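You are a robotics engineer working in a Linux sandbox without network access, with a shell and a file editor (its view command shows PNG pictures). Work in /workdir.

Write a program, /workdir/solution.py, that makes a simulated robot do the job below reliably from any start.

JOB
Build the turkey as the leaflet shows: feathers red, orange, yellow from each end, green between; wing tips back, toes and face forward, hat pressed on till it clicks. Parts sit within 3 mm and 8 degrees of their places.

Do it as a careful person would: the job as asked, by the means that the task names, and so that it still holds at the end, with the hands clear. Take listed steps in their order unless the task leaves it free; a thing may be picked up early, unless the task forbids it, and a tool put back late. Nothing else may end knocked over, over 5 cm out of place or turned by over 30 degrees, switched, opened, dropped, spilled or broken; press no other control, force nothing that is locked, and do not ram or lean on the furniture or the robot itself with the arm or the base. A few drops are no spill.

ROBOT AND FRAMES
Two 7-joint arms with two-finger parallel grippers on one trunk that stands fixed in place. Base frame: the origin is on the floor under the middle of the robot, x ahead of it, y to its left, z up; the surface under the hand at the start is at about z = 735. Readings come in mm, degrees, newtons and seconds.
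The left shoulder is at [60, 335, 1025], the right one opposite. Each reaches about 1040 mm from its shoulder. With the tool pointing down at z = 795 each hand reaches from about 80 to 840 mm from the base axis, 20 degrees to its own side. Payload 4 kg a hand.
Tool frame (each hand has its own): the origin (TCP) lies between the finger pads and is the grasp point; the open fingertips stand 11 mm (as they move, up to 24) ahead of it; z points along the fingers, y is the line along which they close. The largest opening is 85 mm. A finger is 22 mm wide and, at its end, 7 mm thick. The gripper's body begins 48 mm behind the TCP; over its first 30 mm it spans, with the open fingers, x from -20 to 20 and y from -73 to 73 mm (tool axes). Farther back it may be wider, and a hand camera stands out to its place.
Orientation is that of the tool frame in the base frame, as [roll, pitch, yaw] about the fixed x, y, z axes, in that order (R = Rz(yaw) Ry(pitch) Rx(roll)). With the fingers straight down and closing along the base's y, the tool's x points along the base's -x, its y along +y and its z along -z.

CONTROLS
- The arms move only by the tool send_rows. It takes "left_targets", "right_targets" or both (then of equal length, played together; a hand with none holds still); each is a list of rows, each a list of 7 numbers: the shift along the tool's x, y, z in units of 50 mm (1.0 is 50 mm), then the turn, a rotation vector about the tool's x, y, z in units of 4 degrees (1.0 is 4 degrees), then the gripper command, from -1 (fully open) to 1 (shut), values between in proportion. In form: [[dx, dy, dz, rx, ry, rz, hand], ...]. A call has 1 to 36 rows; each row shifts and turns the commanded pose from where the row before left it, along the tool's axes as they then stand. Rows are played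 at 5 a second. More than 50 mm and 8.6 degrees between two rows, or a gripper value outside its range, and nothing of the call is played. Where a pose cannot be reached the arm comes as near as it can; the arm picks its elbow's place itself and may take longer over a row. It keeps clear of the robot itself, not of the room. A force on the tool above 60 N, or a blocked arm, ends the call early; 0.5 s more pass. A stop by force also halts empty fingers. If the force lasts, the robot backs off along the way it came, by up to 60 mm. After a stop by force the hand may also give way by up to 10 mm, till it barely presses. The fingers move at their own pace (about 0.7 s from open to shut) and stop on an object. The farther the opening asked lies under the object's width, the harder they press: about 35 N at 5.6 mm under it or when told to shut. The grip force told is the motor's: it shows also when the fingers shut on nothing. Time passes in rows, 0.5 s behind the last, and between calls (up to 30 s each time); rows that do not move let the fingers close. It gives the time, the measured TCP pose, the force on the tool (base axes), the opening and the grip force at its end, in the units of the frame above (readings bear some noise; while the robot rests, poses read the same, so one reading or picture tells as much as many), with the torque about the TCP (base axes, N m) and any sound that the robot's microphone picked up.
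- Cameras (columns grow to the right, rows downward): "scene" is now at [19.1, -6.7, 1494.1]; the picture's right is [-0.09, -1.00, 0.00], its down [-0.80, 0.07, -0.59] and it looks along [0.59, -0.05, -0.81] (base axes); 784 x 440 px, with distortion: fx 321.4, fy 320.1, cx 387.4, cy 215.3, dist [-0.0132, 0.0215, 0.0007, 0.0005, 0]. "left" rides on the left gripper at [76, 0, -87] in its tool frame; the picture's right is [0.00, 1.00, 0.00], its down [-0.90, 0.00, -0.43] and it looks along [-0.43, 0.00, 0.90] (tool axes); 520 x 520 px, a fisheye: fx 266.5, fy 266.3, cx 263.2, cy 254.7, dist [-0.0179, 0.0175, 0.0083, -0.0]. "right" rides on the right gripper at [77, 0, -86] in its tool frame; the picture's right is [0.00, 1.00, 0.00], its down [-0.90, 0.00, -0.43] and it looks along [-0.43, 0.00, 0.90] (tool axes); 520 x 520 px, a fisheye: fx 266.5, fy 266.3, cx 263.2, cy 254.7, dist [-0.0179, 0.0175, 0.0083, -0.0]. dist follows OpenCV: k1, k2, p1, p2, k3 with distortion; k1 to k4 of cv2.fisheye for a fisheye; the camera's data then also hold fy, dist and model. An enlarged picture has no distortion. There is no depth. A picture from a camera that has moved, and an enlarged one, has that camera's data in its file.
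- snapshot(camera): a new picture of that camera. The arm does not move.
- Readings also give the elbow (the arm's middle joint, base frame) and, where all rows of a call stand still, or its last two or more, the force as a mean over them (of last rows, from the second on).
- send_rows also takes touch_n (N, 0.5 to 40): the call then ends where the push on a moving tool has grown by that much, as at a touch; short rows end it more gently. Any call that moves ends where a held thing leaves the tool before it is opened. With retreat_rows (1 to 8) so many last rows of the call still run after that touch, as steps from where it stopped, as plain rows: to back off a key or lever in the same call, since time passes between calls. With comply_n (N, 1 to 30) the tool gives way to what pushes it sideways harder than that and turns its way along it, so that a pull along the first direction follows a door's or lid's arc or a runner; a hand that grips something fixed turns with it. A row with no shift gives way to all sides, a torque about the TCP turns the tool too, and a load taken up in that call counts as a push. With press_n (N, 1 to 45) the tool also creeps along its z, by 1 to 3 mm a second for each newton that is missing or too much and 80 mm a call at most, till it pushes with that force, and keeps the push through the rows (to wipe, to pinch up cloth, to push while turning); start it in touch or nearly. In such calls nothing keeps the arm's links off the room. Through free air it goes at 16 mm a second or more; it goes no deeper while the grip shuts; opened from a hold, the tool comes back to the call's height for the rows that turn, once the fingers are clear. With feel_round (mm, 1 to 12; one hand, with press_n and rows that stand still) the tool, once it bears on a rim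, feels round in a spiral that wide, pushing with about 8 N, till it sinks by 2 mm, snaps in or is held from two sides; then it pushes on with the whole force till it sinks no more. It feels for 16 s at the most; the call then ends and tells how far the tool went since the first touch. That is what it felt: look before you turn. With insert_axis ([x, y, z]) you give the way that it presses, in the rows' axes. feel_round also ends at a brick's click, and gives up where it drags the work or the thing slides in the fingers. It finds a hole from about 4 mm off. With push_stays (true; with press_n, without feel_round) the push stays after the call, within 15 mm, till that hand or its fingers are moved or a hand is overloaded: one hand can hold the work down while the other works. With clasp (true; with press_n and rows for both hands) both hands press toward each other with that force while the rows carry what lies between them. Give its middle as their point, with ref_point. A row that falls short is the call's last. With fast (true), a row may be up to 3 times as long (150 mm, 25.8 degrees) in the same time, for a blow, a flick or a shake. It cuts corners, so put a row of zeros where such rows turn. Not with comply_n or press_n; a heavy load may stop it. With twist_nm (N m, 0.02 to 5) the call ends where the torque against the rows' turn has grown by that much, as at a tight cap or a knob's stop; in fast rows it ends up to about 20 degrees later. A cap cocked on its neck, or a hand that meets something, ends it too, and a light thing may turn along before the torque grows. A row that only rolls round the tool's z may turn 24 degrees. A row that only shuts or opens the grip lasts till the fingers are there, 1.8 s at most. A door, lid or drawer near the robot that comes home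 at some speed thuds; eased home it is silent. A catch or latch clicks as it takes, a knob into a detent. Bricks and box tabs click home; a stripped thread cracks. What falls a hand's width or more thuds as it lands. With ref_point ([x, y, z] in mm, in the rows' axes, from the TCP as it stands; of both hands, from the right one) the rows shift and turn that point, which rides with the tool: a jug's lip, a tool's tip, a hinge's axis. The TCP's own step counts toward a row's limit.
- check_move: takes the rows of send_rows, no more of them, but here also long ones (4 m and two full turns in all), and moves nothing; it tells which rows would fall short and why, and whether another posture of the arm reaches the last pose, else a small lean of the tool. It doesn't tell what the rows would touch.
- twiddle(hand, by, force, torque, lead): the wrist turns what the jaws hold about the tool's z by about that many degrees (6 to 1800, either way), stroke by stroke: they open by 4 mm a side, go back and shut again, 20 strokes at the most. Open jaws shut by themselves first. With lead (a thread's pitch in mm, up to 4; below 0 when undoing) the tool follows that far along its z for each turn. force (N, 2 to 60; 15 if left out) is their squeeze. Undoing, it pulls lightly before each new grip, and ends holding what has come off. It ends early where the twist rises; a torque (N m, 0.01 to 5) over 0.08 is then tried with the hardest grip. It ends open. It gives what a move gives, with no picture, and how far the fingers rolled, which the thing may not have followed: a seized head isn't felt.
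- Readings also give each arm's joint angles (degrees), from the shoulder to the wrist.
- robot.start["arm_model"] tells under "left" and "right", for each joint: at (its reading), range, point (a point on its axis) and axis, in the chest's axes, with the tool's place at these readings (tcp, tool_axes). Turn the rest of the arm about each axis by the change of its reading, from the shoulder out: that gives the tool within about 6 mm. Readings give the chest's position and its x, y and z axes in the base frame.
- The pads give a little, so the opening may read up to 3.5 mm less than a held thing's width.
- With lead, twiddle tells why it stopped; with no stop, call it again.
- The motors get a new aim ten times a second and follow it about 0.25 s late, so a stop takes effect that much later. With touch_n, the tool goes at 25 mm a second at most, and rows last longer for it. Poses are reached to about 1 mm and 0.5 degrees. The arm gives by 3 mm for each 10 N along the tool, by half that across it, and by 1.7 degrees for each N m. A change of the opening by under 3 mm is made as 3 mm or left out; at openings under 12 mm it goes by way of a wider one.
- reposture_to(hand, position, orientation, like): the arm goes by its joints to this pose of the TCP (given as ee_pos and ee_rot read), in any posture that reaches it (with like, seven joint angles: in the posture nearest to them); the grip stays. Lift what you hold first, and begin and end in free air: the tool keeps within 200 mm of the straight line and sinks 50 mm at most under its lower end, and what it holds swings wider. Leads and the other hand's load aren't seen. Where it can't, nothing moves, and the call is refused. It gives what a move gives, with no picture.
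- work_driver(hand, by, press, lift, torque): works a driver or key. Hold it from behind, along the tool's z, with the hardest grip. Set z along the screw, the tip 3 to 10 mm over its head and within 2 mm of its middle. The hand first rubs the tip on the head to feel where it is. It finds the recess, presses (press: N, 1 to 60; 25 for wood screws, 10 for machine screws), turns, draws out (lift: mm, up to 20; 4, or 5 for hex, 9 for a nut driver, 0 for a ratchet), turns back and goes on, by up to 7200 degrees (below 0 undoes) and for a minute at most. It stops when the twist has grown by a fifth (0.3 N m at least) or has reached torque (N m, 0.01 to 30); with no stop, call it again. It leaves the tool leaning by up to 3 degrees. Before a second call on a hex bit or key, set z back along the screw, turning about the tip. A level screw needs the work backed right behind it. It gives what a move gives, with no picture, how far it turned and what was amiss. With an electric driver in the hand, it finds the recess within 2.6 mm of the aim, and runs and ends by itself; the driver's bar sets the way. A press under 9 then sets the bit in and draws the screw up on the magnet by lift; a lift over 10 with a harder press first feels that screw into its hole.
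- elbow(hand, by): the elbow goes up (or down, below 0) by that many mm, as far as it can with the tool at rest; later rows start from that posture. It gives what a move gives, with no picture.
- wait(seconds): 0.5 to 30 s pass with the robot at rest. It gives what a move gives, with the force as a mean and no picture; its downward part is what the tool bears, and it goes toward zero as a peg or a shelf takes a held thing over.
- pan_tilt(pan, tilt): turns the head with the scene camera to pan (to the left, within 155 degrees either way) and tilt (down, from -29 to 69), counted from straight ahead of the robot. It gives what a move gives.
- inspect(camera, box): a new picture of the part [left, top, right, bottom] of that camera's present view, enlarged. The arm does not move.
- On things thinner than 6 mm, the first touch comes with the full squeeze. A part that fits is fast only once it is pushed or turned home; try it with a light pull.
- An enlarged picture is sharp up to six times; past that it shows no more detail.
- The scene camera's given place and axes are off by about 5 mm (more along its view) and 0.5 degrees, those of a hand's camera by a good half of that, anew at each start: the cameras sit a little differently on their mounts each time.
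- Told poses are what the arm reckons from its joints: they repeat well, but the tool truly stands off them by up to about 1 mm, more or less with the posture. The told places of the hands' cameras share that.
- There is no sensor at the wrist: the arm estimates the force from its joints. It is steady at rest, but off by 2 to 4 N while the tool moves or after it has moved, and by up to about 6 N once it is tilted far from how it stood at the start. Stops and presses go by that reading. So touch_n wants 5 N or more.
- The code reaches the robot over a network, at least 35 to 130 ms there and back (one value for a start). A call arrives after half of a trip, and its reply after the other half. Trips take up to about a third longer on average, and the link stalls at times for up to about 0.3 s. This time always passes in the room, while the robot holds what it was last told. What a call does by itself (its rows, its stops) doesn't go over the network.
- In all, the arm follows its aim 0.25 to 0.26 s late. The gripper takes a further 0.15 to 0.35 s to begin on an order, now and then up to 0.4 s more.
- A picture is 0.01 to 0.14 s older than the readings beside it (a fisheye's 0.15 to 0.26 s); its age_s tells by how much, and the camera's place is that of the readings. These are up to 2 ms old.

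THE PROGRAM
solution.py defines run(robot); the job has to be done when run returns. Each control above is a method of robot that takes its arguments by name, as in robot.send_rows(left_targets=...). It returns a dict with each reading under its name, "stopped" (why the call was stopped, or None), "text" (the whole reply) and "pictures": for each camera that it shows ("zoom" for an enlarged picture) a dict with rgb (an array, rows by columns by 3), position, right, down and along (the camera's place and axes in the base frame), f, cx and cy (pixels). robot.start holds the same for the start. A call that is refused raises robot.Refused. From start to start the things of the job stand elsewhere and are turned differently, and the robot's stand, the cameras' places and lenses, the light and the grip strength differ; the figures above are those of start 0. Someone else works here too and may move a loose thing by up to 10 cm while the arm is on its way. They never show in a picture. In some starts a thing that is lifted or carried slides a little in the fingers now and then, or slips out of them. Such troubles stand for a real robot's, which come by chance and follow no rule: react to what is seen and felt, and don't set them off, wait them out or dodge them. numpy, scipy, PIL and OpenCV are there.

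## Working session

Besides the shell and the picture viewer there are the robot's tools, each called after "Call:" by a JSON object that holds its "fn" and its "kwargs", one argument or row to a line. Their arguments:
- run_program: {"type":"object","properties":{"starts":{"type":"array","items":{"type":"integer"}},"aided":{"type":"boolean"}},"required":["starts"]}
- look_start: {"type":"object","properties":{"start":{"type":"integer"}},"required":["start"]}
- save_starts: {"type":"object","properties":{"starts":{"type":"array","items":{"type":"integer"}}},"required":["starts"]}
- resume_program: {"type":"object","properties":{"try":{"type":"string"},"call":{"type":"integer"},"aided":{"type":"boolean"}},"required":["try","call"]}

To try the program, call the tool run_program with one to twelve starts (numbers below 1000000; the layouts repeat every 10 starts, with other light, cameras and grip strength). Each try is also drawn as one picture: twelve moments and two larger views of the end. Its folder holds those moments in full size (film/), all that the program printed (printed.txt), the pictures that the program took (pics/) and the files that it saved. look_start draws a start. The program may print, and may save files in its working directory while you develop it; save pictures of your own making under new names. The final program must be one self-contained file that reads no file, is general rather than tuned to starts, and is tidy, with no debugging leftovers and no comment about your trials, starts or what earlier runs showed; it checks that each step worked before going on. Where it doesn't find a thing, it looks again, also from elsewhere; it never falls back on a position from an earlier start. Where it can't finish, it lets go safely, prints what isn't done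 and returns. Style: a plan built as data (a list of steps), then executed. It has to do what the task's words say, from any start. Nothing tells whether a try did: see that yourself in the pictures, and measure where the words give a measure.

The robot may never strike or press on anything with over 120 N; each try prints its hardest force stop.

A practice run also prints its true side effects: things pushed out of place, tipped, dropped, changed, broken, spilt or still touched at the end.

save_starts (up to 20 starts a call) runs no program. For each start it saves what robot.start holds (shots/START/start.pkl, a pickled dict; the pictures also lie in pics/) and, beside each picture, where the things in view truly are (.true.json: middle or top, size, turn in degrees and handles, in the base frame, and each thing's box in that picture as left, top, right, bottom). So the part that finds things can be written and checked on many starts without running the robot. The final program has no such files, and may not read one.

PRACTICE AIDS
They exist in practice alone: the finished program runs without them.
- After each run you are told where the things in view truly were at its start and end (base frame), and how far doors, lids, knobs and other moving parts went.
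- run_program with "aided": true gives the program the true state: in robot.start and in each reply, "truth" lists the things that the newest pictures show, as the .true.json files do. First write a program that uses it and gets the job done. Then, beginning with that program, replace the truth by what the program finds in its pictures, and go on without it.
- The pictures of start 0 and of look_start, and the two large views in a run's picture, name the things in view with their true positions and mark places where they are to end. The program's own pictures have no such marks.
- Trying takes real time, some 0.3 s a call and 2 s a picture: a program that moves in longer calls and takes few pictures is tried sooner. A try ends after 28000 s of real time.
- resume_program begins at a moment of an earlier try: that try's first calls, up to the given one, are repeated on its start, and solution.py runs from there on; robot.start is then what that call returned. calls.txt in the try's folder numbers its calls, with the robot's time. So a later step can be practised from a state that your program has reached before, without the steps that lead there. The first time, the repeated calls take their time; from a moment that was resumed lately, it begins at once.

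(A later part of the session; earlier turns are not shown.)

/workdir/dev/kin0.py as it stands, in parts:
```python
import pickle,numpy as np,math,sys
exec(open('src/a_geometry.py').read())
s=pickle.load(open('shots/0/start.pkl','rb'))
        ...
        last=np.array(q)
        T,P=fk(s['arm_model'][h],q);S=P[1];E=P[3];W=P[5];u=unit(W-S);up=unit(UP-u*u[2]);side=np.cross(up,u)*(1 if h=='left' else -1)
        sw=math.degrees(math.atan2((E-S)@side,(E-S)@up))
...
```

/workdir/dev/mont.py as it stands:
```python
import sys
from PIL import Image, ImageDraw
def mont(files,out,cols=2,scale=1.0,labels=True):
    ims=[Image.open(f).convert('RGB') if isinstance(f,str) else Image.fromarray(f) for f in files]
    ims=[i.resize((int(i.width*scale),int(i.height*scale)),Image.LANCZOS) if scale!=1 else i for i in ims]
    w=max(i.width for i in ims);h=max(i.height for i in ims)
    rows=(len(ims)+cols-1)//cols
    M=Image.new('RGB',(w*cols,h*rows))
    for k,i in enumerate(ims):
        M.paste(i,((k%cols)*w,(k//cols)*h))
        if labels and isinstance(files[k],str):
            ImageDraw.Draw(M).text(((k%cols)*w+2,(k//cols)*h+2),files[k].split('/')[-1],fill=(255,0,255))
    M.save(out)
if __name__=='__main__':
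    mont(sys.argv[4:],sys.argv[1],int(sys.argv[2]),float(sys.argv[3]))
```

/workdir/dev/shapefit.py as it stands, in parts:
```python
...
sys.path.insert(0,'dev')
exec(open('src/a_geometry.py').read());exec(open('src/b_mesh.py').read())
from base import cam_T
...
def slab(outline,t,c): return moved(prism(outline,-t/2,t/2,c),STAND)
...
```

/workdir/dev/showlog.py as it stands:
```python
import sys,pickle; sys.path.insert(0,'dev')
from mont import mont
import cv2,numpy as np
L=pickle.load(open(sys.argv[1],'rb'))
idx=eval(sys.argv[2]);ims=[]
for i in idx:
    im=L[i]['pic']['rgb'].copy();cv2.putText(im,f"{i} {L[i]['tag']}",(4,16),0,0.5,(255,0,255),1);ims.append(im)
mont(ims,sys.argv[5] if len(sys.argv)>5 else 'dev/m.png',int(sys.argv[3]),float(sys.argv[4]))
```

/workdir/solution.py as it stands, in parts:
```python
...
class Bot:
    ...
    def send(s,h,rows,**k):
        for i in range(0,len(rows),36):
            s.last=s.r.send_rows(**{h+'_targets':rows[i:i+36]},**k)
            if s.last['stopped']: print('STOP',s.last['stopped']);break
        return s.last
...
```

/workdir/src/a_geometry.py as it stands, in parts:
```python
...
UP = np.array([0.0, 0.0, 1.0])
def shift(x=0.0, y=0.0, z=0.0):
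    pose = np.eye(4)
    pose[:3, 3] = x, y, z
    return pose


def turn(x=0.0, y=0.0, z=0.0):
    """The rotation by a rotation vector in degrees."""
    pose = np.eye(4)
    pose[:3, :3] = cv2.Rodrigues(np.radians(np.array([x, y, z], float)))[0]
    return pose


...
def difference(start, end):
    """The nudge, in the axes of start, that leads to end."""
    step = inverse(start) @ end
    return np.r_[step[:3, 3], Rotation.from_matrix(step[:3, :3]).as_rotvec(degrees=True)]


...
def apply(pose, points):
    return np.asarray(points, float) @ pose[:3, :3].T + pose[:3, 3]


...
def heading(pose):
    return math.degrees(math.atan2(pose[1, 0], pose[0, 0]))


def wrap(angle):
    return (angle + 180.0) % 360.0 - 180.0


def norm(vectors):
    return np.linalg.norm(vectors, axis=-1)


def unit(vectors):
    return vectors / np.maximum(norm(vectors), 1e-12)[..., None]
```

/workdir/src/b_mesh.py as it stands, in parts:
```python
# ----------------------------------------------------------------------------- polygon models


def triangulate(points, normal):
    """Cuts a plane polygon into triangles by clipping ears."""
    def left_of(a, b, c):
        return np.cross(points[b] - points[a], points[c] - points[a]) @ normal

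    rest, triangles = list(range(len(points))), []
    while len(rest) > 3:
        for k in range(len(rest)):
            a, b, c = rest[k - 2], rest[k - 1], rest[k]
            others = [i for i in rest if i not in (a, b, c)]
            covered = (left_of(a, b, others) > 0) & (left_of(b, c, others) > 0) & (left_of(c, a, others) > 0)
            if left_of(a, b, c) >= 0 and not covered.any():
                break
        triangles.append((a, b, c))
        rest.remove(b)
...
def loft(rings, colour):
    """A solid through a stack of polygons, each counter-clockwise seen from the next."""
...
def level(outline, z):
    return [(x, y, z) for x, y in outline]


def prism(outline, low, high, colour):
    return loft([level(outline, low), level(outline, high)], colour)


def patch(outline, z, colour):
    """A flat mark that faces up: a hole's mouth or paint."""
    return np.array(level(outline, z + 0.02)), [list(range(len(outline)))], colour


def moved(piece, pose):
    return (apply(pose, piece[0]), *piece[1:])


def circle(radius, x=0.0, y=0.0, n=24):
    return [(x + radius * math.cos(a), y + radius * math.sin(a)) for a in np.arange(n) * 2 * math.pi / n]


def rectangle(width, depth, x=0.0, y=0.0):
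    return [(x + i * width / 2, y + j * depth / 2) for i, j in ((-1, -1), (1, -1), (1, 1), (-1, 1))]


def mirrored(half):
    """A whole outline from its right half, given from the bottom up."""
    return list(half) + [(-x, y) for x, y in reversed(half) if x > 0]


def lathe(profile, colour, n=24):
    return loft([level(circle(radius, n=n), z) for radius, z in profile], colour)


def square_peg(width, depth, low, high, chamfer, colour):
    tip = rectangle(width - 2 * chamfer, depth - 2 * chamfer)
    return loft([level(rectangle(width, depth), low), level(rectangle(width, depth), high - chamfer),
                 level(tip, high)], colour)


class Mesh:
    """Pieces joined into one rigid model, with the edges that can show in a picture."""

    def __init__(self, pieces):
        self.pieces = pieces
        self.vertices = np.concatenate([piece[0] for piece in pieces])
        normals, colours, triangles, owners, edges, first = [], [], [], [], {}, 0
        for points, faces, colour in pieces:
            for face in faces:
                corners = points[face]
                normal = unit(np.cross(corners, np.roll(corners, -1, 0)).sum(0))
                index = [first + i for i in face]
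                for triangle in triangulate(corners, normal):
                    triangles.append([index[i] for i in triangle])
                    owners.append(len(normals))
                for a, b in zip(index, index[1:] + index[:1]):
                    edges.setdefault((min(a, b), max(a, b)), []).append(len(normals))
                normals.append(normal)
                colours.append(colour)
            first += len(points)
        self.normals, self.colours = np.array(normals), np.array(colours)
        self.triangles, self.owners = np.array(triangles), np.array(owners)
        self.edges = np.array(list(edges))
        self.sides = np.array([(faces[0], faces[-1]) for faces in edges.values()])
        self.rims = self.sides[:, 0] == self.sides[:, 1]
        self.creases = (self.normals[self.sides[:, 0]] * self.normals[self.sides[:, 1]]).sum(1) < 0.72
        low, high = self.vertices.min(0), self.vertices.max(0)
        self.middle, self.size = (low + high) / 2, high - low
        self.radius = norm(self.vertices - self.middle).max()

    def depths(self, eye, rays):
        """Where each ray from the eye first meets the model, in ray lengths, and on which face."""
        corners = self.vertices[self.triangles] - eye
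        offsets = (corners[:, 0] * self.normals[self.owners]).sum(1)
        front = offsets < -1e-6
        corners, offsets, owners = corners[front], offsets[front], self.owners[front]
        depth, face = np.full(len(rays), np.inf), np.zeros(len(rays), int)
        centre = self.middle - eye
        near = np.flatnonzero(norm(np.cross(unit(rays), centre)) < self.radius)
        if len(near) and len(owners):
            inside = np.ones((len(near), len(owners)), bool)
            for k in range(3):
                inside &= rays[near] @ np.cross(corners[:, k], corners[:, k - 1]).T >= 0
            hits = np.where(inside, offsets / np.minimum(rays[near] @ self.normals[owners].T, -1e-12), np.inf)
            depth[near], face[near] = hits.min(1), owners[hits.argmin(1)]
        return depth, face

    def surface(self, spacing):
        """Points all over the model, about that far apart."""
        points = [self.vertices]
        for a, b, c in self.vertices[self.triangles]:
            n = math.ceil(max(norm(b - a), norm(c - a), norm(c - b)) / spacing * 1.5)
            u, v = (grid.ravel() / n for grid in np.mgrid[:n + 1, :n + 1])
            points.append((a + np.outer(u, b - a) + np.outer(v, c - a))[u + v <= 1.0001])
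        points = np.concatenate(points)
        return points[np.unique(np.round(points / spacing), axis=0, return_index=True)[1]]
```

View /workdir/dev/m.png

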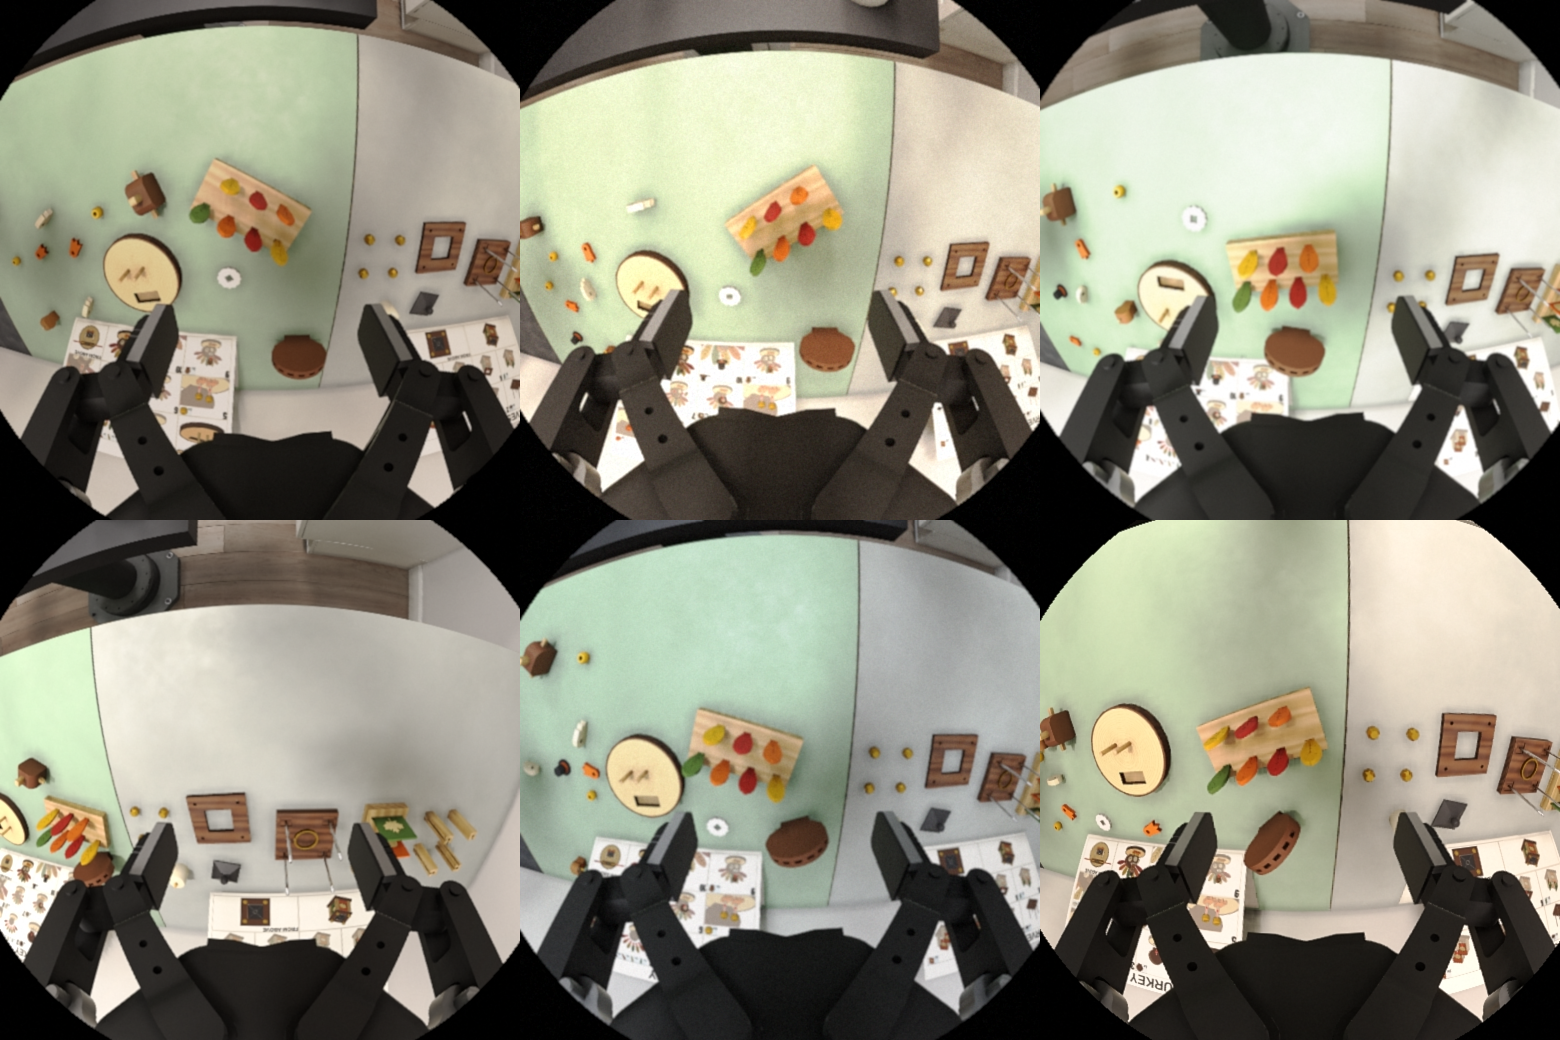

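```bash
cd /workdir
python3 - <<'E'
import pickle
for f in ('sf2','sf3','sf4'):
    d=pickle.load(open(f'/workdir/dev/{f}.pkl','rb'))
    print(f,type(d))
    try:
        for o in d[0]:
            print(o if not isinstance(o,tuple) else o[0],)
    except Exception as e: print(e)
E
cat dev/sf4.py; python3 dev/showlog.py runs/007_start0/log.pkl "[5,6,15,16,33,41,44,47]" 4 0.75
```

```text
sf2 <class 'tuple'>
foot
bead
wing
body
head
collar
hat
block
feather
log
sf3 <class 'tuple'>
foot
bead
wing
body
head
collar
hat
block
feather
log
sf4 <class 'tuple'>
foot
bead
wing
body
head
collar
hat
block
feather
log
src=open('dev/sf2.py').read()
exec(src[:src.index('log=dict')])
P,mounts=pickle.load(open('dev/sf3.pkl','rb'))
mounts['left']=np.array([-3.0,-5.0,-4,0,0,0])
log=dict(name='log',build=m_log,p=P['log'],fixed=['ph'],insts=[inst(at(613.0,-92.6,-92.4),[5,6,7,8,9,K[0],K[3]])])
run([log],mounts,iters=(4,3,3,2,2),fixmount=True)
def m_pads(p):
    P=[]
    for s in (-1,1):
        w=p['w'];t=p['tip']+math.sqrt(57.1**2-(w/2-5.5)**2)-43.5
        o=[(p['hw'],t-p['len']),(p['hw'],t-p['c']),(p['hw']-p['c']*0.3,t-p['c']*0.3),(p['hw']-p['c'],t)]
        P.append(moved(slab(mirrored(o),p['g1']-p['g0'],'grey'),shift(0,s*(w/2+(p['g0']+p['g1'])/2),0)))
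    return P
p=dict(w=23.6,tip=10.5,len=37.1,hw=11,c=3.7,g0=1.52,g1=6.57)
pd=dict(name='pads',build=m_pads,nopads=1,p=p,fixed=list(p)[1:],insts=[dict(T=shift(-0.4,0,0),sig=[1e-3]*6,hand='left',views=[L[37]])])
mounts['left']=np.array([0.8,-0.2,-3,0,0,0])
run([pd],mounts,iters=(10,8,6,4,3,2),viewsig=(0.001,0.001))
log['insts'][0]['views']+=[L[39],L[40]]
log['fixed']=list(log['p'])[1:]
run([log],mounts,iters=(8,6,4,3,2))
log['fixed']=['ph']
P['block'].update(R=56,cz=52,sw=12.6,sd=6.6,da=22)
H=[3,1,3,3,3,3]
block=dict(name='block',build=m_block,p=P['block'],fixed=['cz','R'],insts=[inst(at(709,172,-75),[47,48,49,M[5],M[6]]),dict(T=inverse(M[27]['T']['left'])@at(709,172,-75),hand='left',sig=[1,.3,1,.3,1,.3],views=[M[27],M[28],M[29],M[30]])])
feather=dict(name='feather',build=m_feather,p=P['feather'],insts=[inst(at(552,75,-109,5),[44,45,46],[1,1,.3,2,2,3]),dict(T=inverse(M[33]['T']['left'])@at(552,75,-109,5),hand='left',sig=[1,.3,1,.3,1,.3],views=[M[34],M[35],M[36]])])
def m_rack(p):
    P=[prism(rectangle(p['w'],p['d']),0,p['h'],'wood')]
    for x,y in [(-44,-1),(0,-1),(44,-1),(-66,1),(-22,1),(22,1),(66,1)]: P.append(patch(rectangle(p['sw'],p['sd'],x+p['x0'],y*p['dy']+p['y0']),p['h'],'hole'))
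    return P
rack=dict(name='rack',build=m_rack,p=dict(w=172,d=84,h=22,sw=13,sd=7,x0=0,dy=28,y0=0),fixed=['sw','sd','x0','dy','y0'],insts=[inst(at(593.5,107.5,-109),[41,42,43,44,45])])
run([block,feather,rack],mounts,iters=(16,12,8,6,5,4),fixmount=True)
block['fixed']=[]
run([log,block,feather,rack],mounts,iters=(6,5,4,3,3,2,2))
draw([L[37],L[39],L[41],L[43],L[47],M[28],M[29],M[34]],'dev/m.png',4,0.95)
pickle.dump((P,mounts),open('dev/sf4.pkl','wb'))
```

View /workdir/dev/m.png

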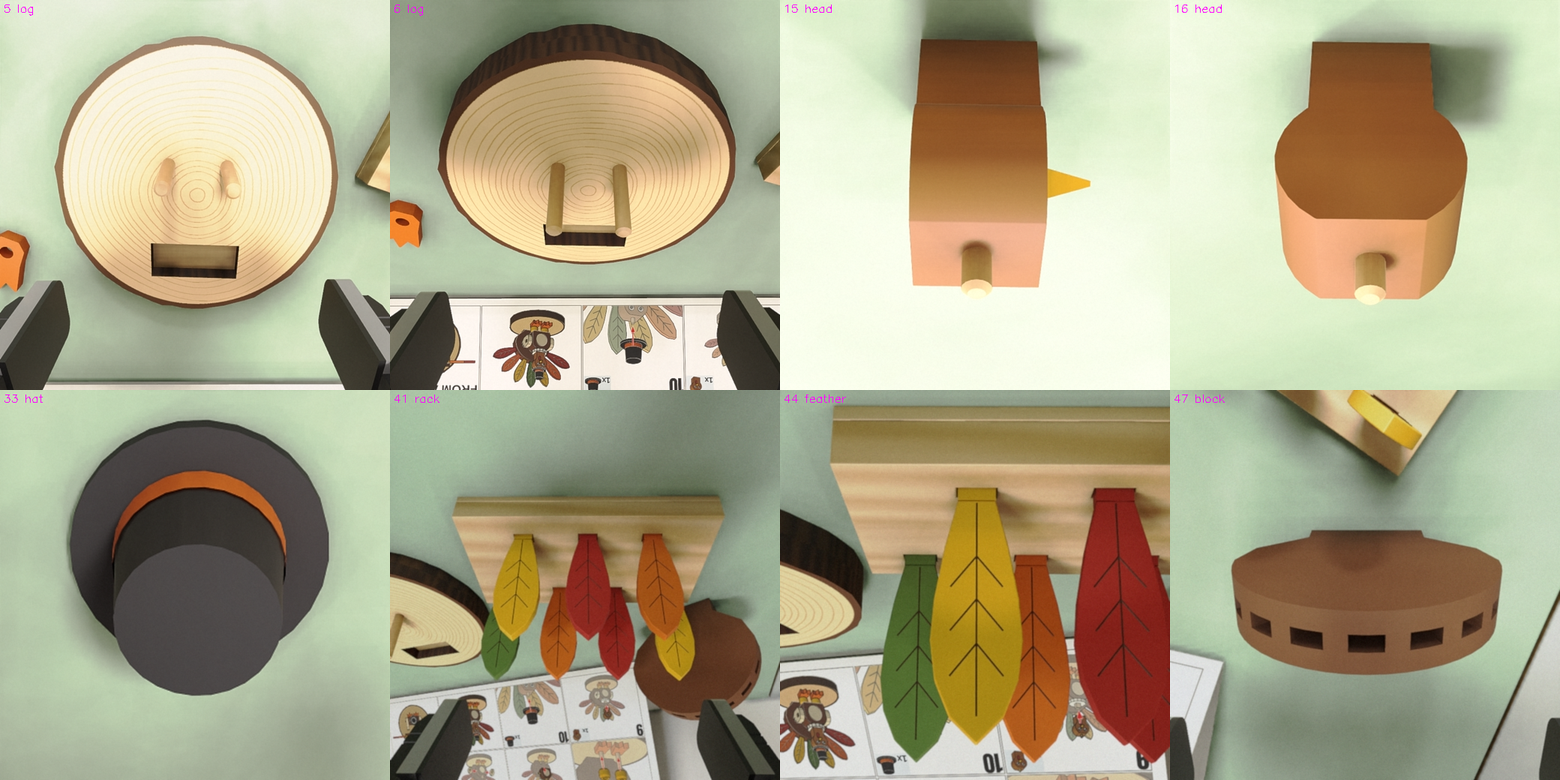

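```bash
cd /workdir && python3 - <<'E'
import pickle
for f in ('sf3','sf4'):
    P,m=pickle.load(open(f'dev/{f}.pkl','rb'))
    for k in (['block','feather','log'] if f=='sf4' else P): print(f,k,{a:round(float(b),2) for a,b in P[k].items()})
E
python3 dev/showlog.py runs/007_start0/log.pkl "[17,18,19,11,48,49,45,46]" 4 0.75
```

```text
sf3 foot {'y0': -35.41, 'x1': 0.32, 'y1': -36.3, 'x2': 5.03, 'y2': -25.16, 'x3': 13.2, 'y3': -30.51, 'x4': 13.88, 'y4': -29.8, 'x5': 11.05, 'y5': -8.02, 'y6': 5.01, 'x7': 6.01, 'y7': 11.03, 'r': 4.58}
sf3 bead {'r0': 8.55, 'r1': 10.0, 'r2': 11.14, 'r3': 11.01, 'r': 4.6}
sf3 wing {'x0': -8.02, 'z0': 0.0, 'x1': 24.08, 'z1': 0.0, 'x2': 38.03, 'z2': 8.68, 'x3': 38.63, 'z3': 10.08, 'x4': 30.53, 'z4': 13.02, 'x5': 34.85, 'z5': 19.03, 'x6': 35.01, 'z6': 20.14, 'x7': 24.07, 'z7': 22.08, 'x8': 25.56, 'z8': 26.8, 'x9': 25.7, 'z9': 28.1, 'x10': 4.01, 'z10': 33.08, 'x11': -9.01, 'z11': 31.06, 'x12': -15.03, 'z12': 23.03, 'x13': -15.06, 'z13': 10.08, 'hw': 8.88, 'hz': 18.0}
sf3 body {'x0': 25.45, 'w': 28.92, 'z1': 6.97, 'z2': 41.37, 'x3': 24.82, 'z3': 50.13, 'x4': 16.69, 'h': 55.8, 'nw': 12.06, 'nc': 1.2, 'sw': 8.07, 'sc': 1.15, 'sz': 29.93, 'bx': 18.17, 'by': 20.38, 'bz': 26.56, 'hr': 4.65, 'hx': 17.0}
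sf3 head {'nw': 13.02, 'z1': 21.1, 'x2': 15.99, 'z2': 24.75, 'x3': 18.59, 'z3': 29.96, 'x4': 19.02, 'z4': 36.39, 'x5': 17.96, 'z5': 41.41, 'x6': 15.13, 'z6': 46.92, 'x7': 10.33, 'h': 51.04, 't': 26.03, 'pr': 3.02, 'ph': 60.11, 'pc': 1.24, 'pc2': 1.21, 'er': 4.77, 'ex': 7.49, 'ez': 40.24, 'eh': 0.49, 'bw': 5.06, 'bh': 5.03, 'bz': 31.01, 'bz2': 31.01, 'bl': 10.72, 'hw': 13.3}
sf3 collar {'c': 16.03, 'r': 6.19, 'ph': -0.0, 'h': 8.0, 'hw': 12.99}
sf3 hat {'br': 20.06, 'bh': 3.5, 'r0': 12.99, 'z0': 9.98, 'r1': 12.97, 'r2': 11.53, 'h': 28.04, 'hr': 3.4}
sf3 block {'tw': 27.76, 'z1': 13.67, 'x2': 29.64, 'z2': 15.41, 'x3': 49.48, 'z3': 32.74, 'R': 55.43, 'cz': 50.43, 'sw': 12.39, 'sd': 6.45, 'da': 21.82}
sf3 feather {'sw': 5.86, 'z1': 21.38, 'x2': 10.22, 'z2': 39.47, 'x3': 12.74, 'z3': 54.57, 'x4': 13.6, 'z4': 66.11, 'x5': 12.2, 'z5': 77.6, 'x6': 7.88, 'z6': 88.09}
sf3 log {'R': 80.34, 'h': 21.66, 'sw': 56.84, 'sd': 24.76, 'sy': 46.28, 'pr': 3.95, 'ph': 66.0, 'pc': 1.41, 'pc2': 0.94, 'px': 17.03, 'py': -17.61}
sf4 block {'tw': 28.03, 'z1': 13.75, 'x2': 29.56, 'z2': 15.33, 'x3': 49.97, 'z3': 33.02, 'R': 55.88, 'cz': 51.03, 'sw': 12.49, 'sd': 6.53, 'da': 21.78}
sf4 feather {'sw': 6.07, 'z1': 20.01, 'x2': 10.53, 'z2': 38.48, 'x3': 13.05, 'z3': 54.05, 'x4': 13.85, 'z4': 65.73, 'x5': 12.42, 'z5': 77.18, 'x6': 8.03, 'z6': 87.94}
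sf4 log {'R': 81.21, 'h': 21.19, 'sw': 57.49, 'sd': 25.09, 'sy': 46.79, 'pr': 3.99, 'ph': 66.0, 'pc': 1.33, 'pc2': 1.02, 'px': 17.21, 'py': -17.78}
```

View /workdir/dev/m.png

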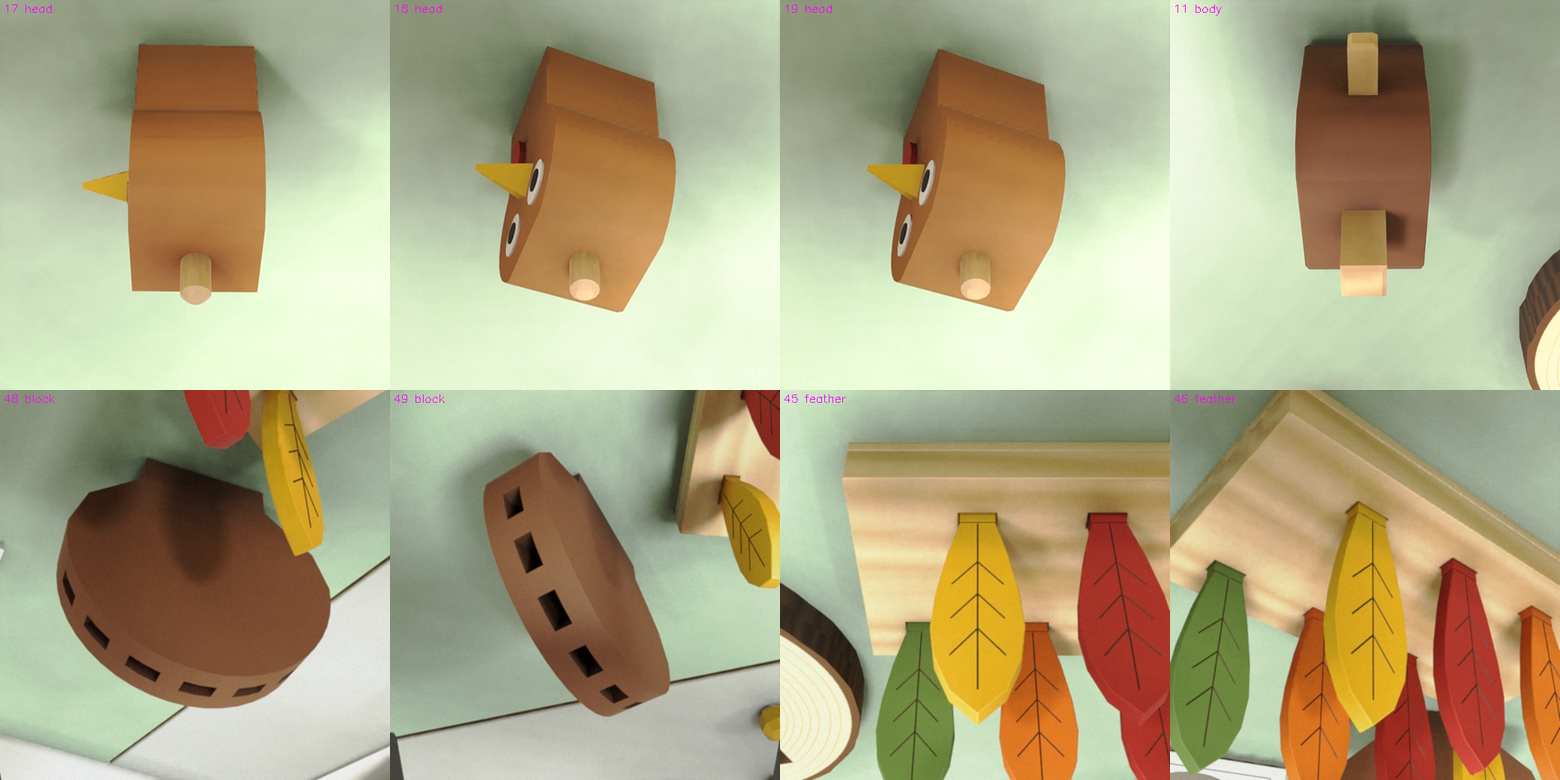

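```bash
cd /workdir && python3 - <<'E'
s=open('src/b_mesh.py').read()
head=s[:s.index('class Mesh:')]
head=head.replace('''def square_peg(''','''def slab(outline, thickness, colour):
    """An outline in x and z, cut from a board."""
    return moved(prism(outline, -thickness / 2, thickness / 2, colour), turn(90))


def painted(outline, depth, colour):
    """A mark in x and z on the face at y = -depth."""
    return moved(patch(outline, depth, colour), turn(90))


def box(low, high, colour):
    (x, y, _), (width, depth, _) = np.add(low, high) / 2, np.subtract(high, low)
    return prism(rectangle(width, depth, x, y), low[2], high[2], colour)


def square_peg(''')
tail='''class Mesh:
    """Pieces joined into one rigid model, with the edges that can show in a picture."""

    def __init__(self, pieces):
        self.vertices = np.concatenate([piece[0] for piece in pieces])
        normals, colours, triangles, owners, edges, first = [], [], [], [], {}, 0
        for points, faces, colour in pieces:
            for face in faces:
                corners = points[face]
                normal = unit(np.cross(corners, np.roll(corners, -1, 0)).sum(0))
                index = [first + i for i in face]
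                for triangle in triangulate(corners, normal):
                    triangles.append([index[i] for i in triangle])
                    owners.append(len(normals))
                for a, b in zip(index, index[1:] + index[:1]):
                    edges.setdefault((min(a, b), max(a, b)), []).append(len(normals))
                normals.append(normal)
                colours.append(colour)
            first += len(points)
        self.normals, self.colours = np.array(normals), np.array(colours)
        self.tones = np.array([tone_of(COLOURS[colour]) for colour in colours])
        self.triangles, self.owners = np.array(triangles), np.array(owners)
        self.edges = np.array(list(edges))
        self.sides = np.array([(faces[0], faces[-1]) for faces in edges.values()])
        self.rims = self.sides[:, 0] == self.sides[:, 1]
        self.creases = (self.normals[self.sides[:, 0]] * self.normals[self.sides[:, 1]]).sum(1) < 0.6
        low, high = self.vertices.min(0), self.vertices.max(0)
        self.middle, self.size = (low + high) / 2, high - low
        self.radius = norm(self.vertices - self.middle).max()

    def depths(self, eye, rays):
        """How far along each unit ray from the eye the model is first met, and on which face."""
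        depth, face = np.full(len(rays), np.inf), np.zeros(len(rays), int)
        centre = self.middle - eye
        near = np.flatnonzero((rays @ centre) ** 2 > centre @ centre - self.radius ** 2)
        if len(near):
            corners = self.vertices[self.triangles] - eye
            offsets = (corners[:, 0] * self.normals[self.owners]).sum(1)
            front = offsets < -1e-6
            corners, offsets, owners = corners[front], offsets[front], self.owners[front]
            walls = np.cross(corners, np.roll(corners, 1, 1))
            inside = np.all([rays[near] @ walls[:, k].T >= 0 for k in range(3)], 0)
            hits = np.where(inside, offsets / np.minimum(rays[near] @ self.normals[owners].T, -1e-12), np.inf)
            if len(owners):
                depth[near], face[near] = hits.min(1), owners[hits.argmin(1)]
        return depth, face

    def surface(self, spacing):
        """Points all over the model, about that far apart."""
        points = [self.vertices]
        for a, b, c in self.vertices[self.triangles]:
            n = math.ceil(max(norm(b - a), norm(c - a), norm(c - b)) / spacing * 1.5)
            u, v = (grid.ravel() / n for grid in np.mgrid[:n + 1, :n + 1])
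            points.append((a + np.outer(u, b - a) + np.outer(v, c - a))[u + v <= 1.0001])
        points = np.concatenate(points)
        return points[np.unique(np.round(points / spacing), axis=0, return_index=True)[1]]

'''
col='''# ----------------------------------------------------------------------------- polygon models

UNKNOWN = (math.nan,) * 3
COLOURS = {"mat": (165, 195, 160), "disc": (245, 220, 170), "wood": (215, 175, 120), "bark": (85, 55, 38),
           "brown": (125, 70, 50), "tan": (190, 115, 55), "cream": (240, 225, 185), "white": (235, 235, 230),
           "red": (175, 40, 35), "orange": (225, 105, 30), "yellow": (220, 175, 30), "green": (80, 125, 50),
           "black": (55, 52, 55), "steel": (135, 135, 135), "hole": (45, 25, 15), "shade": (120, 115, 90),
           "any": UNKNOWN}
TONE_AXES = np.array([[1 / 3, 1 / 3, 1 / 3], [0.7, -0.7, 0.0], [0.25, 0.25, -0.5]], np.float32)


def tone_of(rgb):
    """Lightness, redness and yellowness on a log scale, where a change of light is a mere offset."""
    return np.log(np.asarray(rgb, np.float32) + 20) @ TONE_AXES.T


'''
head=head.replace('# ----------------------------------------------------------------------------- polygon models\n\n\n','')
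a=open('src/a_geometry.py').read()
a=a[:a.index('# ----------------------------------------------------------------------------- polygon')] if 'polygon models' in a else a
open('src/a_geometry.py','w').write(a.rstrip()+'\n\n\n')
open('src/b_mesh.py','w').write(col+head.lstrip('\n')+tail+'\n')
E
cat > src/c_parts.py <<'E'
# ----------------------------------------------------------------------------- the kit
# Each part stands on z = 0 and faces -y, as it does in the finished turkey.

LOG_TOP, PEG_X, PEG_Y, SLOT_Y, SLOT_DEPTH = 22.0, 17.0, -17.7, 46.3, 14.0
FAN_CENTRE, FAN_RADIUS, FAN_STEP, SOCKET_DEPTH = 52.0, 56.0, 22.0, 18.0
RACK_TOP, RACK_FLOOR = 21.0, 5.0
RACK_SLOTS = [(-44, -28), (0, -28), (44, -28), (-66, 28), (-22, 28), (22, 28), (66, 28)]
FEATHER_COLOURS = ["red", "orange", "yellow", "green", "yellow", "orange", "red"]
LEAFLET_SIZE, LEAFLET_LEAN = (422.0, 301.0), 30.0


def socket(index):
    """The axes of a socket of the tail block, with their origin in the middle of the fan."""
    return shift(z=FAN_CENTRE) @ turn(y=(3 - index) * FAN_STEP)


def log_pieces():
    peg = lathe([(4, LOG_TOP), (4, 64.8), (2.8, 66)], "wood", 16)
    return [prism(circle(84, n=36), 0, LOG_TOP, "bark"), patch(circle(80.4, n=60), LOG_TOP, "disc"),
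            patch(rectangle(56.8, 24.8, y=SLOT_Y), LOG_TOP + 0.02, "hole"),
            moved(peg, shift(-PEG_X, PEG_Y)), moved(peg, shift(PEG_X, PEG_Y))]


def block_pieces():
    arc = [(FAN_RADIUS * math.sin(a), FAN_CENTRE + FAN_RADIUS * math.cos(a))
           for a in np.radians(np.linspace(88, 0, 17))]
    mouth = patch(rectangle(12.5, 6.5), FAN_RADIUS, "hole")
    return [slab(mirrored([(27, 0), (28, 1), (28, 14), (50, 33.5)] + arc), 24, "brown"),
            *(moved(mouth, socket(index)) for index in range(7))]


def feather_pieces(colour):
    half = [(5.2, 0), (6, 1), (6, 20), (10.5, 38.5), (13, 54), (13.9, 66), (12.4, 77), (8, 88), (0, 96)]
    return [slab(mirrored(half), 6, colour)]


def rack_pieces():
    return [prism(rectangle(175, 91), 0, RACK_TOP, "wood")]


def foot_pieces():
    half = [(0, -35.4), (0.8, -35), (5, -25.1), (13.2, -30.3), (13.9, -29.5), (11, -8), (11, 5), (6, 11)]
    return [prism(mirrored(half), 0, 10, "orange"), patch(circle(4.6), 10, "hole")]


def bead_pieces():
    profile = [(8.55, 0), (10, 2), (11.05, 5), (11.05, 13), (10, 16), (8.55, 18)]
    return [lathe(profile, "yellow"), patch(circle(4.6), 18, "hole"),
            moved(patch(circle(4.6), 0, "hole"), turn(180))]


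def body_pieces():
    side_peg = square_peg(8, 8, 29, 44, 1.2, "wood")
    belly = [(18.2 * x, 26.6 + 20.4 * z) for x, z in circle(1, n=32)]
    return [slab(mirrored([(25.5, 0), (29, 7), (29, 41.5), (24.9, 50.2), (16.8, 56)]), 36, "brown"),
            square_peg(12, 12, 56, 78, 1.2, "wood"), painted(belly, 18.1, "cream"),
            *(moved(side_peg, shift(z=30) @ turn(y=angle)) for angle in (-90, 90))]


def wing_pieces():
    outline = [(-8, 0), (24, 0), (38, 8.7), (38.6, 10), (30.5, 13), (34.9, 19), (35, 20.1), (24, 22),
               (25.6, 26.8), (25.7, 28.1), (4, 33), (-9, 31), (-15, 23), (-15, 10)]
    hole = painted(rectangle(8.9, 8.9, y=18), 6, "shade")
    return [moved(piece, turn(z=90)) for piece in (slab(outline, 12, "cream"), hole, moved(hole, turn(z=180)))]


def collar_pieces():
    scallop = [(16 + 6.2 * math.cos(a), 6.2 * math.sin(a)) for a in np.radians([-57, -28.5, 0, 28.5])]
    outline = np.concatenate([apply(turn(z=30 * k), level(scallop, 0))[:, :2] for k in range(12)])
    return [prism(outline, 0, 8, "white"), patch(rectangle(13, 13), 8, "shade")]


def head_pieces():
    half = [(13, 0), (13, 21.1), (16, 24.7), (18.6, 30), (19, 36.4), (18, 41.4), (15.1, 46.9), (10.3, 51)]
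    beak = loft([level(circle(5, y=31, n=4), 13), level(circle(1, y=31, n=4), 23.7)], "yellow")
    eyes = [painted(circle(radius, x, 40.25, 16), depth, colour) for x in (-7.5, 7.5)
            for radius, depth, colour in ((4.77, 13.5, "white"), (2.4, 13.8, "black"))]
    return [slab(mirrored(half), 26, "tan"), lathe([(3, 51), (3, 58.8), (1.8, 60)], "wood", 16),
            moved(beak, turn(90)), *eyes]


def hat_pieces():
    return [lathe([(20, 0), (20, 3.5)], "black"), lathe([(13, 3.5), (13, 10)], "orange"),
            lathe([(12.95, 10), (11.5, 28)], "black")]


def leaflet_pieces():
    width, height = LEAFLET_SIZE
    return [moved(box((-width / 2, 0, 0), (width / 2, 2, height), "white"), turn(-LEAFLET_LEAN))]


def spun(count, flip=None):
    """The poses that leave a shape as it was: turns about z, and each of them turned over."""
    turns = [turn(z=360 * k / count) for k in range(count)]
    return turns + ([pose @ shift(z=flip) @ turn(y=180) for pose in turns] if flip else [])


@dataclass(eq=False)
class Kind:
    name: str
    mesh: Mesh
    twins: list = field(default_factory=lambda: spun(1))

    def __post_init__(self):
        self.cloud = self.mesh.surface(min(3.0 + self.mesh.radius / 40, 8.0))


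LOG = Kind("log slice", Mesh(log_pieces()))
BLOCK = Kind("tail block", Mesh(block_pieces()), spun(2))
FEATHERS = {colour: Kind(f"{colour} feather", Mesh(feather_pieces(colour)), spun(2))
            for colour in ("red", "orange", "yellow", "green")}
FOOT = Kind("foot", Mesh(foot_pieces()), spun(1, flip=10))
BEAD = Kind("bead", Mesh(bead_pieces()), spun(24, flip=18))
BODY = Kind("body", Mesh(body_pieces()))
WING = Kind("wing", Mesh(wing_pieces()))
COLLAR = Kind("collar", Mesh(collar_pieces()), spun(4, flip=8))
HEAD = Kind("head", Mesh(head_pieces()))
HAT = Kind("hat", Mesh(hat_pieces()), spun(24))
RACK = Kind("rack", Mesh(rack_pieces()))
LEAFLET = Kind("leaflet", Mesh(leaflet_pieces()))


@dataclass(eq=False)
class Thing:
    kind: Kind
    pose: np.ndarray

    @property
    def middle(self):
        return apply(self.pose, self.kind.mesh.middle)

    @property
    def cloud(self):
        return apply(self.pose, self.kind.cloud)


E
cat > src/e_arm.py <<'E'
# ----------------------------------------------------------------------------- the arms

DOWN = np.diag([-1.0, 1.0, -1.0, 1.0])
ROW_SHIFT, ROW_TURN, ROWS_PER_CALL, FULL_WIDTH = 50.0, 4.0, 36, 85.0


def tool_pose(position, azimuth, lean=(0.0, 0.0)):
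    """The tool pointing down, turned about the vertical, then leant by a level rotation vector."""
    return shift(*position) @ turn(*lean) @ turn(z=azimuth) @ DOWN


def azimuth_and_lean(pose):
    axis = np.cross(-UP, pose[:3, 2])
    lean = unit(axis) * math.degrees(math.atan2(norm(axis), -pose[2, 2]))
    return heading(turn(*-lean) @ pose @ DOWN), lean[:2]


class Arm:
    """One arm with its gripper and camera."""

    def __init__(self, link, side):
        self.link, self.side = link, side
        self.outward = 1.0 if side == "left" else -1.0
        model = link.reply["arm_model"][side]
        joints = np.array(model["point"]) + link.reply["chest position"]
        self.shoulder = np.r_[joints[0, :2], joints[1, 2]]
        self.upper, self.fore = norm(joints[3] - self.shoulder), norm(joints[5] - joints[3])
        self.hand = norm(np.subtract(model["tcp"], model["point"][5]))
        self.opening = FULL_WIDTH
        self.park = tool_pose((290.0, 540.0 * self.outward, 1040.0), 110.0 * self.outward)

    @property
    def pose(self):
        pose = shift(*self.link.reply[f"{self.side}_ee_pos"])
        pose[:3, :3] = Rotation.from_euler("xyz", self.link.reply[f"{self.side}_ee_rot"], degrees=True).as_matrix()
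        return pose

    @property
    def width(self):
        return self.link.reply[f"{self.side}_width"]

    @property
    def force(self):
        return np.array(self.link.reply[f"{self.side}_contact_force"])

    def posture(self, poses):
        """Reach from shoulder to wrist, bend of the wrist and roll of the last joint, elbow up and out."""
        along = poses[..., :3, 2]
        span = poses[..., :3, 3] - self.hand * along - self.shoulder
        reach, ahead = norm(span), unit(span)
        upward = unit(UP - ahead * ahead[..., 2:])
        aside = 0.87 * upward + 0.5 * self.outward * np.cross(upward, ahead)
        base = (reach ** 2 + self.upper ** 2 - self.fore ** 2) / (2 * reach)
        height = np.sqrt(np.maximum(self.upper ** 2 - base ** 2, 0))
        forearm = unit(span - ahead * base[..., None] - aside * height[..., None])
        hinge = np.cross(along, forearm)
        roll = np.arctan2((hinge * poses[..., :3, 0]).sum(-1), (hinge * poses[..., :3, 1]).sum(-1))
        return reach, np.degrees(np.arccos(np.clip((forearm * along).sum(-1), -1, 1))), np.degrees(roll)

    def slack(self, poses):
        """How far the arm is from the ends of its range, in degrees or the like; below 0 is out of reach."""
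        reach, bend, roll = self.posture(poses)
        return np.min([(718 - reach) / 3, (reach - 290) / 3, bend - 20, 108 - bend, 162 - abs(roll)], 0)

    def glide(self, start, end, pace=1.0):
        """The poses of the rows from start to end, gathering and losing speed gently."""
        (azimuth, lean), (last_azimuth, last_lean) = azimuth_and_lean(start), azimuth_and_lean(end)
        unroll = self.posture(start)[2] - self.posture(end)[2]
        spin = unroll + wrap(last_azimuth - azimuth - unroll)
        way = end[:3, 3] - start[:3, 3]
        effort = max(norm(way) / 45, math.hypot(spin, norm(last_lean - lean)) / 7.5) / pace
        speeds = [0.35]
        while sum(speeds) < effort:
            speeds = [min(0.35 * (1 + min(k, len(speeds) - k)), 1.0) for k in range(len(speeds) + 1)]
        return [tool_pose(start[:3, 3] + way * s, azimuth + spin * s, lean + (last_lean - lean) * s)
                for s in np.cumsum(speeds) / sum(speeds)]

    def play(self, poses, **options):
        """Sends the rows that lead through these poses; returns why they were cut short, if they were."""
        scale = [ROW_SHIFT] * 3 + [ROW_TURN] * 3
        grip = 1 - 2 * float(np.clip(self.opening, 0, FULL_WIDTH)) / FULL_WIDTH
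        rows = [[*(difference(a, b) / scale).tolist(), grip] for a, b in zip([self.pose] + poses, poses)]
        for first in range(0, len(rows), ROWS_PER_CALL):
            self.link.call("send_rows", **{f"{self.side}_targets": rows[first:first + ROWS_PER_CALL]}, **options)
            if self.link.reply["stopped"]:
                break
        return self.link.reply["stopped"]

    def move(self, *goals, pace=1.0, **options):
        poses = [self.pose]
        for goal in goals:
            poses += self.glide(poses[-1], goal, pace) + [goal]
        return self.play(poses[1:] + [goals[-1]] * 2, **options)

    def open_to(self, width):
        self.opening = width
        self.play([self.pose] * 2)


class Link:
    """The robot and its latest readings."""

    def __init__(self, robot):
        self.robot, self.reply = robot, dict(robot.start)

    def call(self, control, **arguments):
        self.reply.update(getattr(self.robot, control)(**arguments))
        return self.reply


E
cat > dev/exp_collect.py <<'E'
import pickle
def run(robot):
    link=Link(robot);arms={s:Arm(link,s) for s in ('left','right')};log=[]
    def keep(tag,cam,p): log.append(dict(tag=tag,cam=cam,pic=p,T={s:a.pose for s,a in arms.items()},w={s:a.width for s,a in arms.items()},q={s:link.reply[s+'_joint angles'] for s in arms},elbow={s:link.reply[s+'_elbow'] for s in arms},truth=link.reply.get('truth')))
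    def zoom(tag,cam,box): keep(tag,cam,link.call('inspect',camera=cam,box=[int(v) for v in box])['pictures']['zoom'])
    for s,a in arms.items():
        print(s,a.posture(a.pose),link.reply[s+'_joint angles'])
        print(a.move(a.park),difference(a.pose,a.park).round(2),link.reply[s+'_joint angles'],a.posture(a.park))
    link.call('pan_tilt',pan=-8,tilt=52)
    keep('scene','scene',link.call('snapshot',camera='scene')['pictures']['scene'])
    p=log[-1]['pic'];R=np.stack([p['right'],p['down'],p['along']],1)
    def uv(P): Q=(np.array(P,float)-p['position'])@R;return Q[:,:2]/Q[:,2:]*p['f']+[p['cx'],p['cy']]
    for x0,x1 in ((620,1010),(220,660)):
        for y0,y1 in ((-160,450),(-720,-100)):
            c=uv([(x,y,z) for x in (x0,x1) for y in (y0,y1) for z in (735,790)])
            zoom('tile','scene',np.r_[np.maximum(c.min(0),0),np.minimum(c.max(0),(784,440))]);print(log[-1]['pic']['f'],log[-1]['pic']['rgb'].shape)
    for s,a in arms.items():
        zoom('pads',s,(118,215,408,400));print(log[-1]['pic']['f'],log[-1]['pic']['rgb'].shape)
        a.open_to(20);zoom('pads',s,(200,255,326,381));print(a.width,log[-1]['pic']['f'],log[-1]['pic']['rgb'].shape)
    pickle.dump(log,open('log.pkl','wb'))
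E
cat src/a_geometry.py src/b_mesh.py src/c_parts.py src/e_arm.py dev/exp_collect.py > solution.py && time python3 -c "import solution"
```

```text
real	0m1.316s
user	0m1.212s
sys	0m0.137s
```

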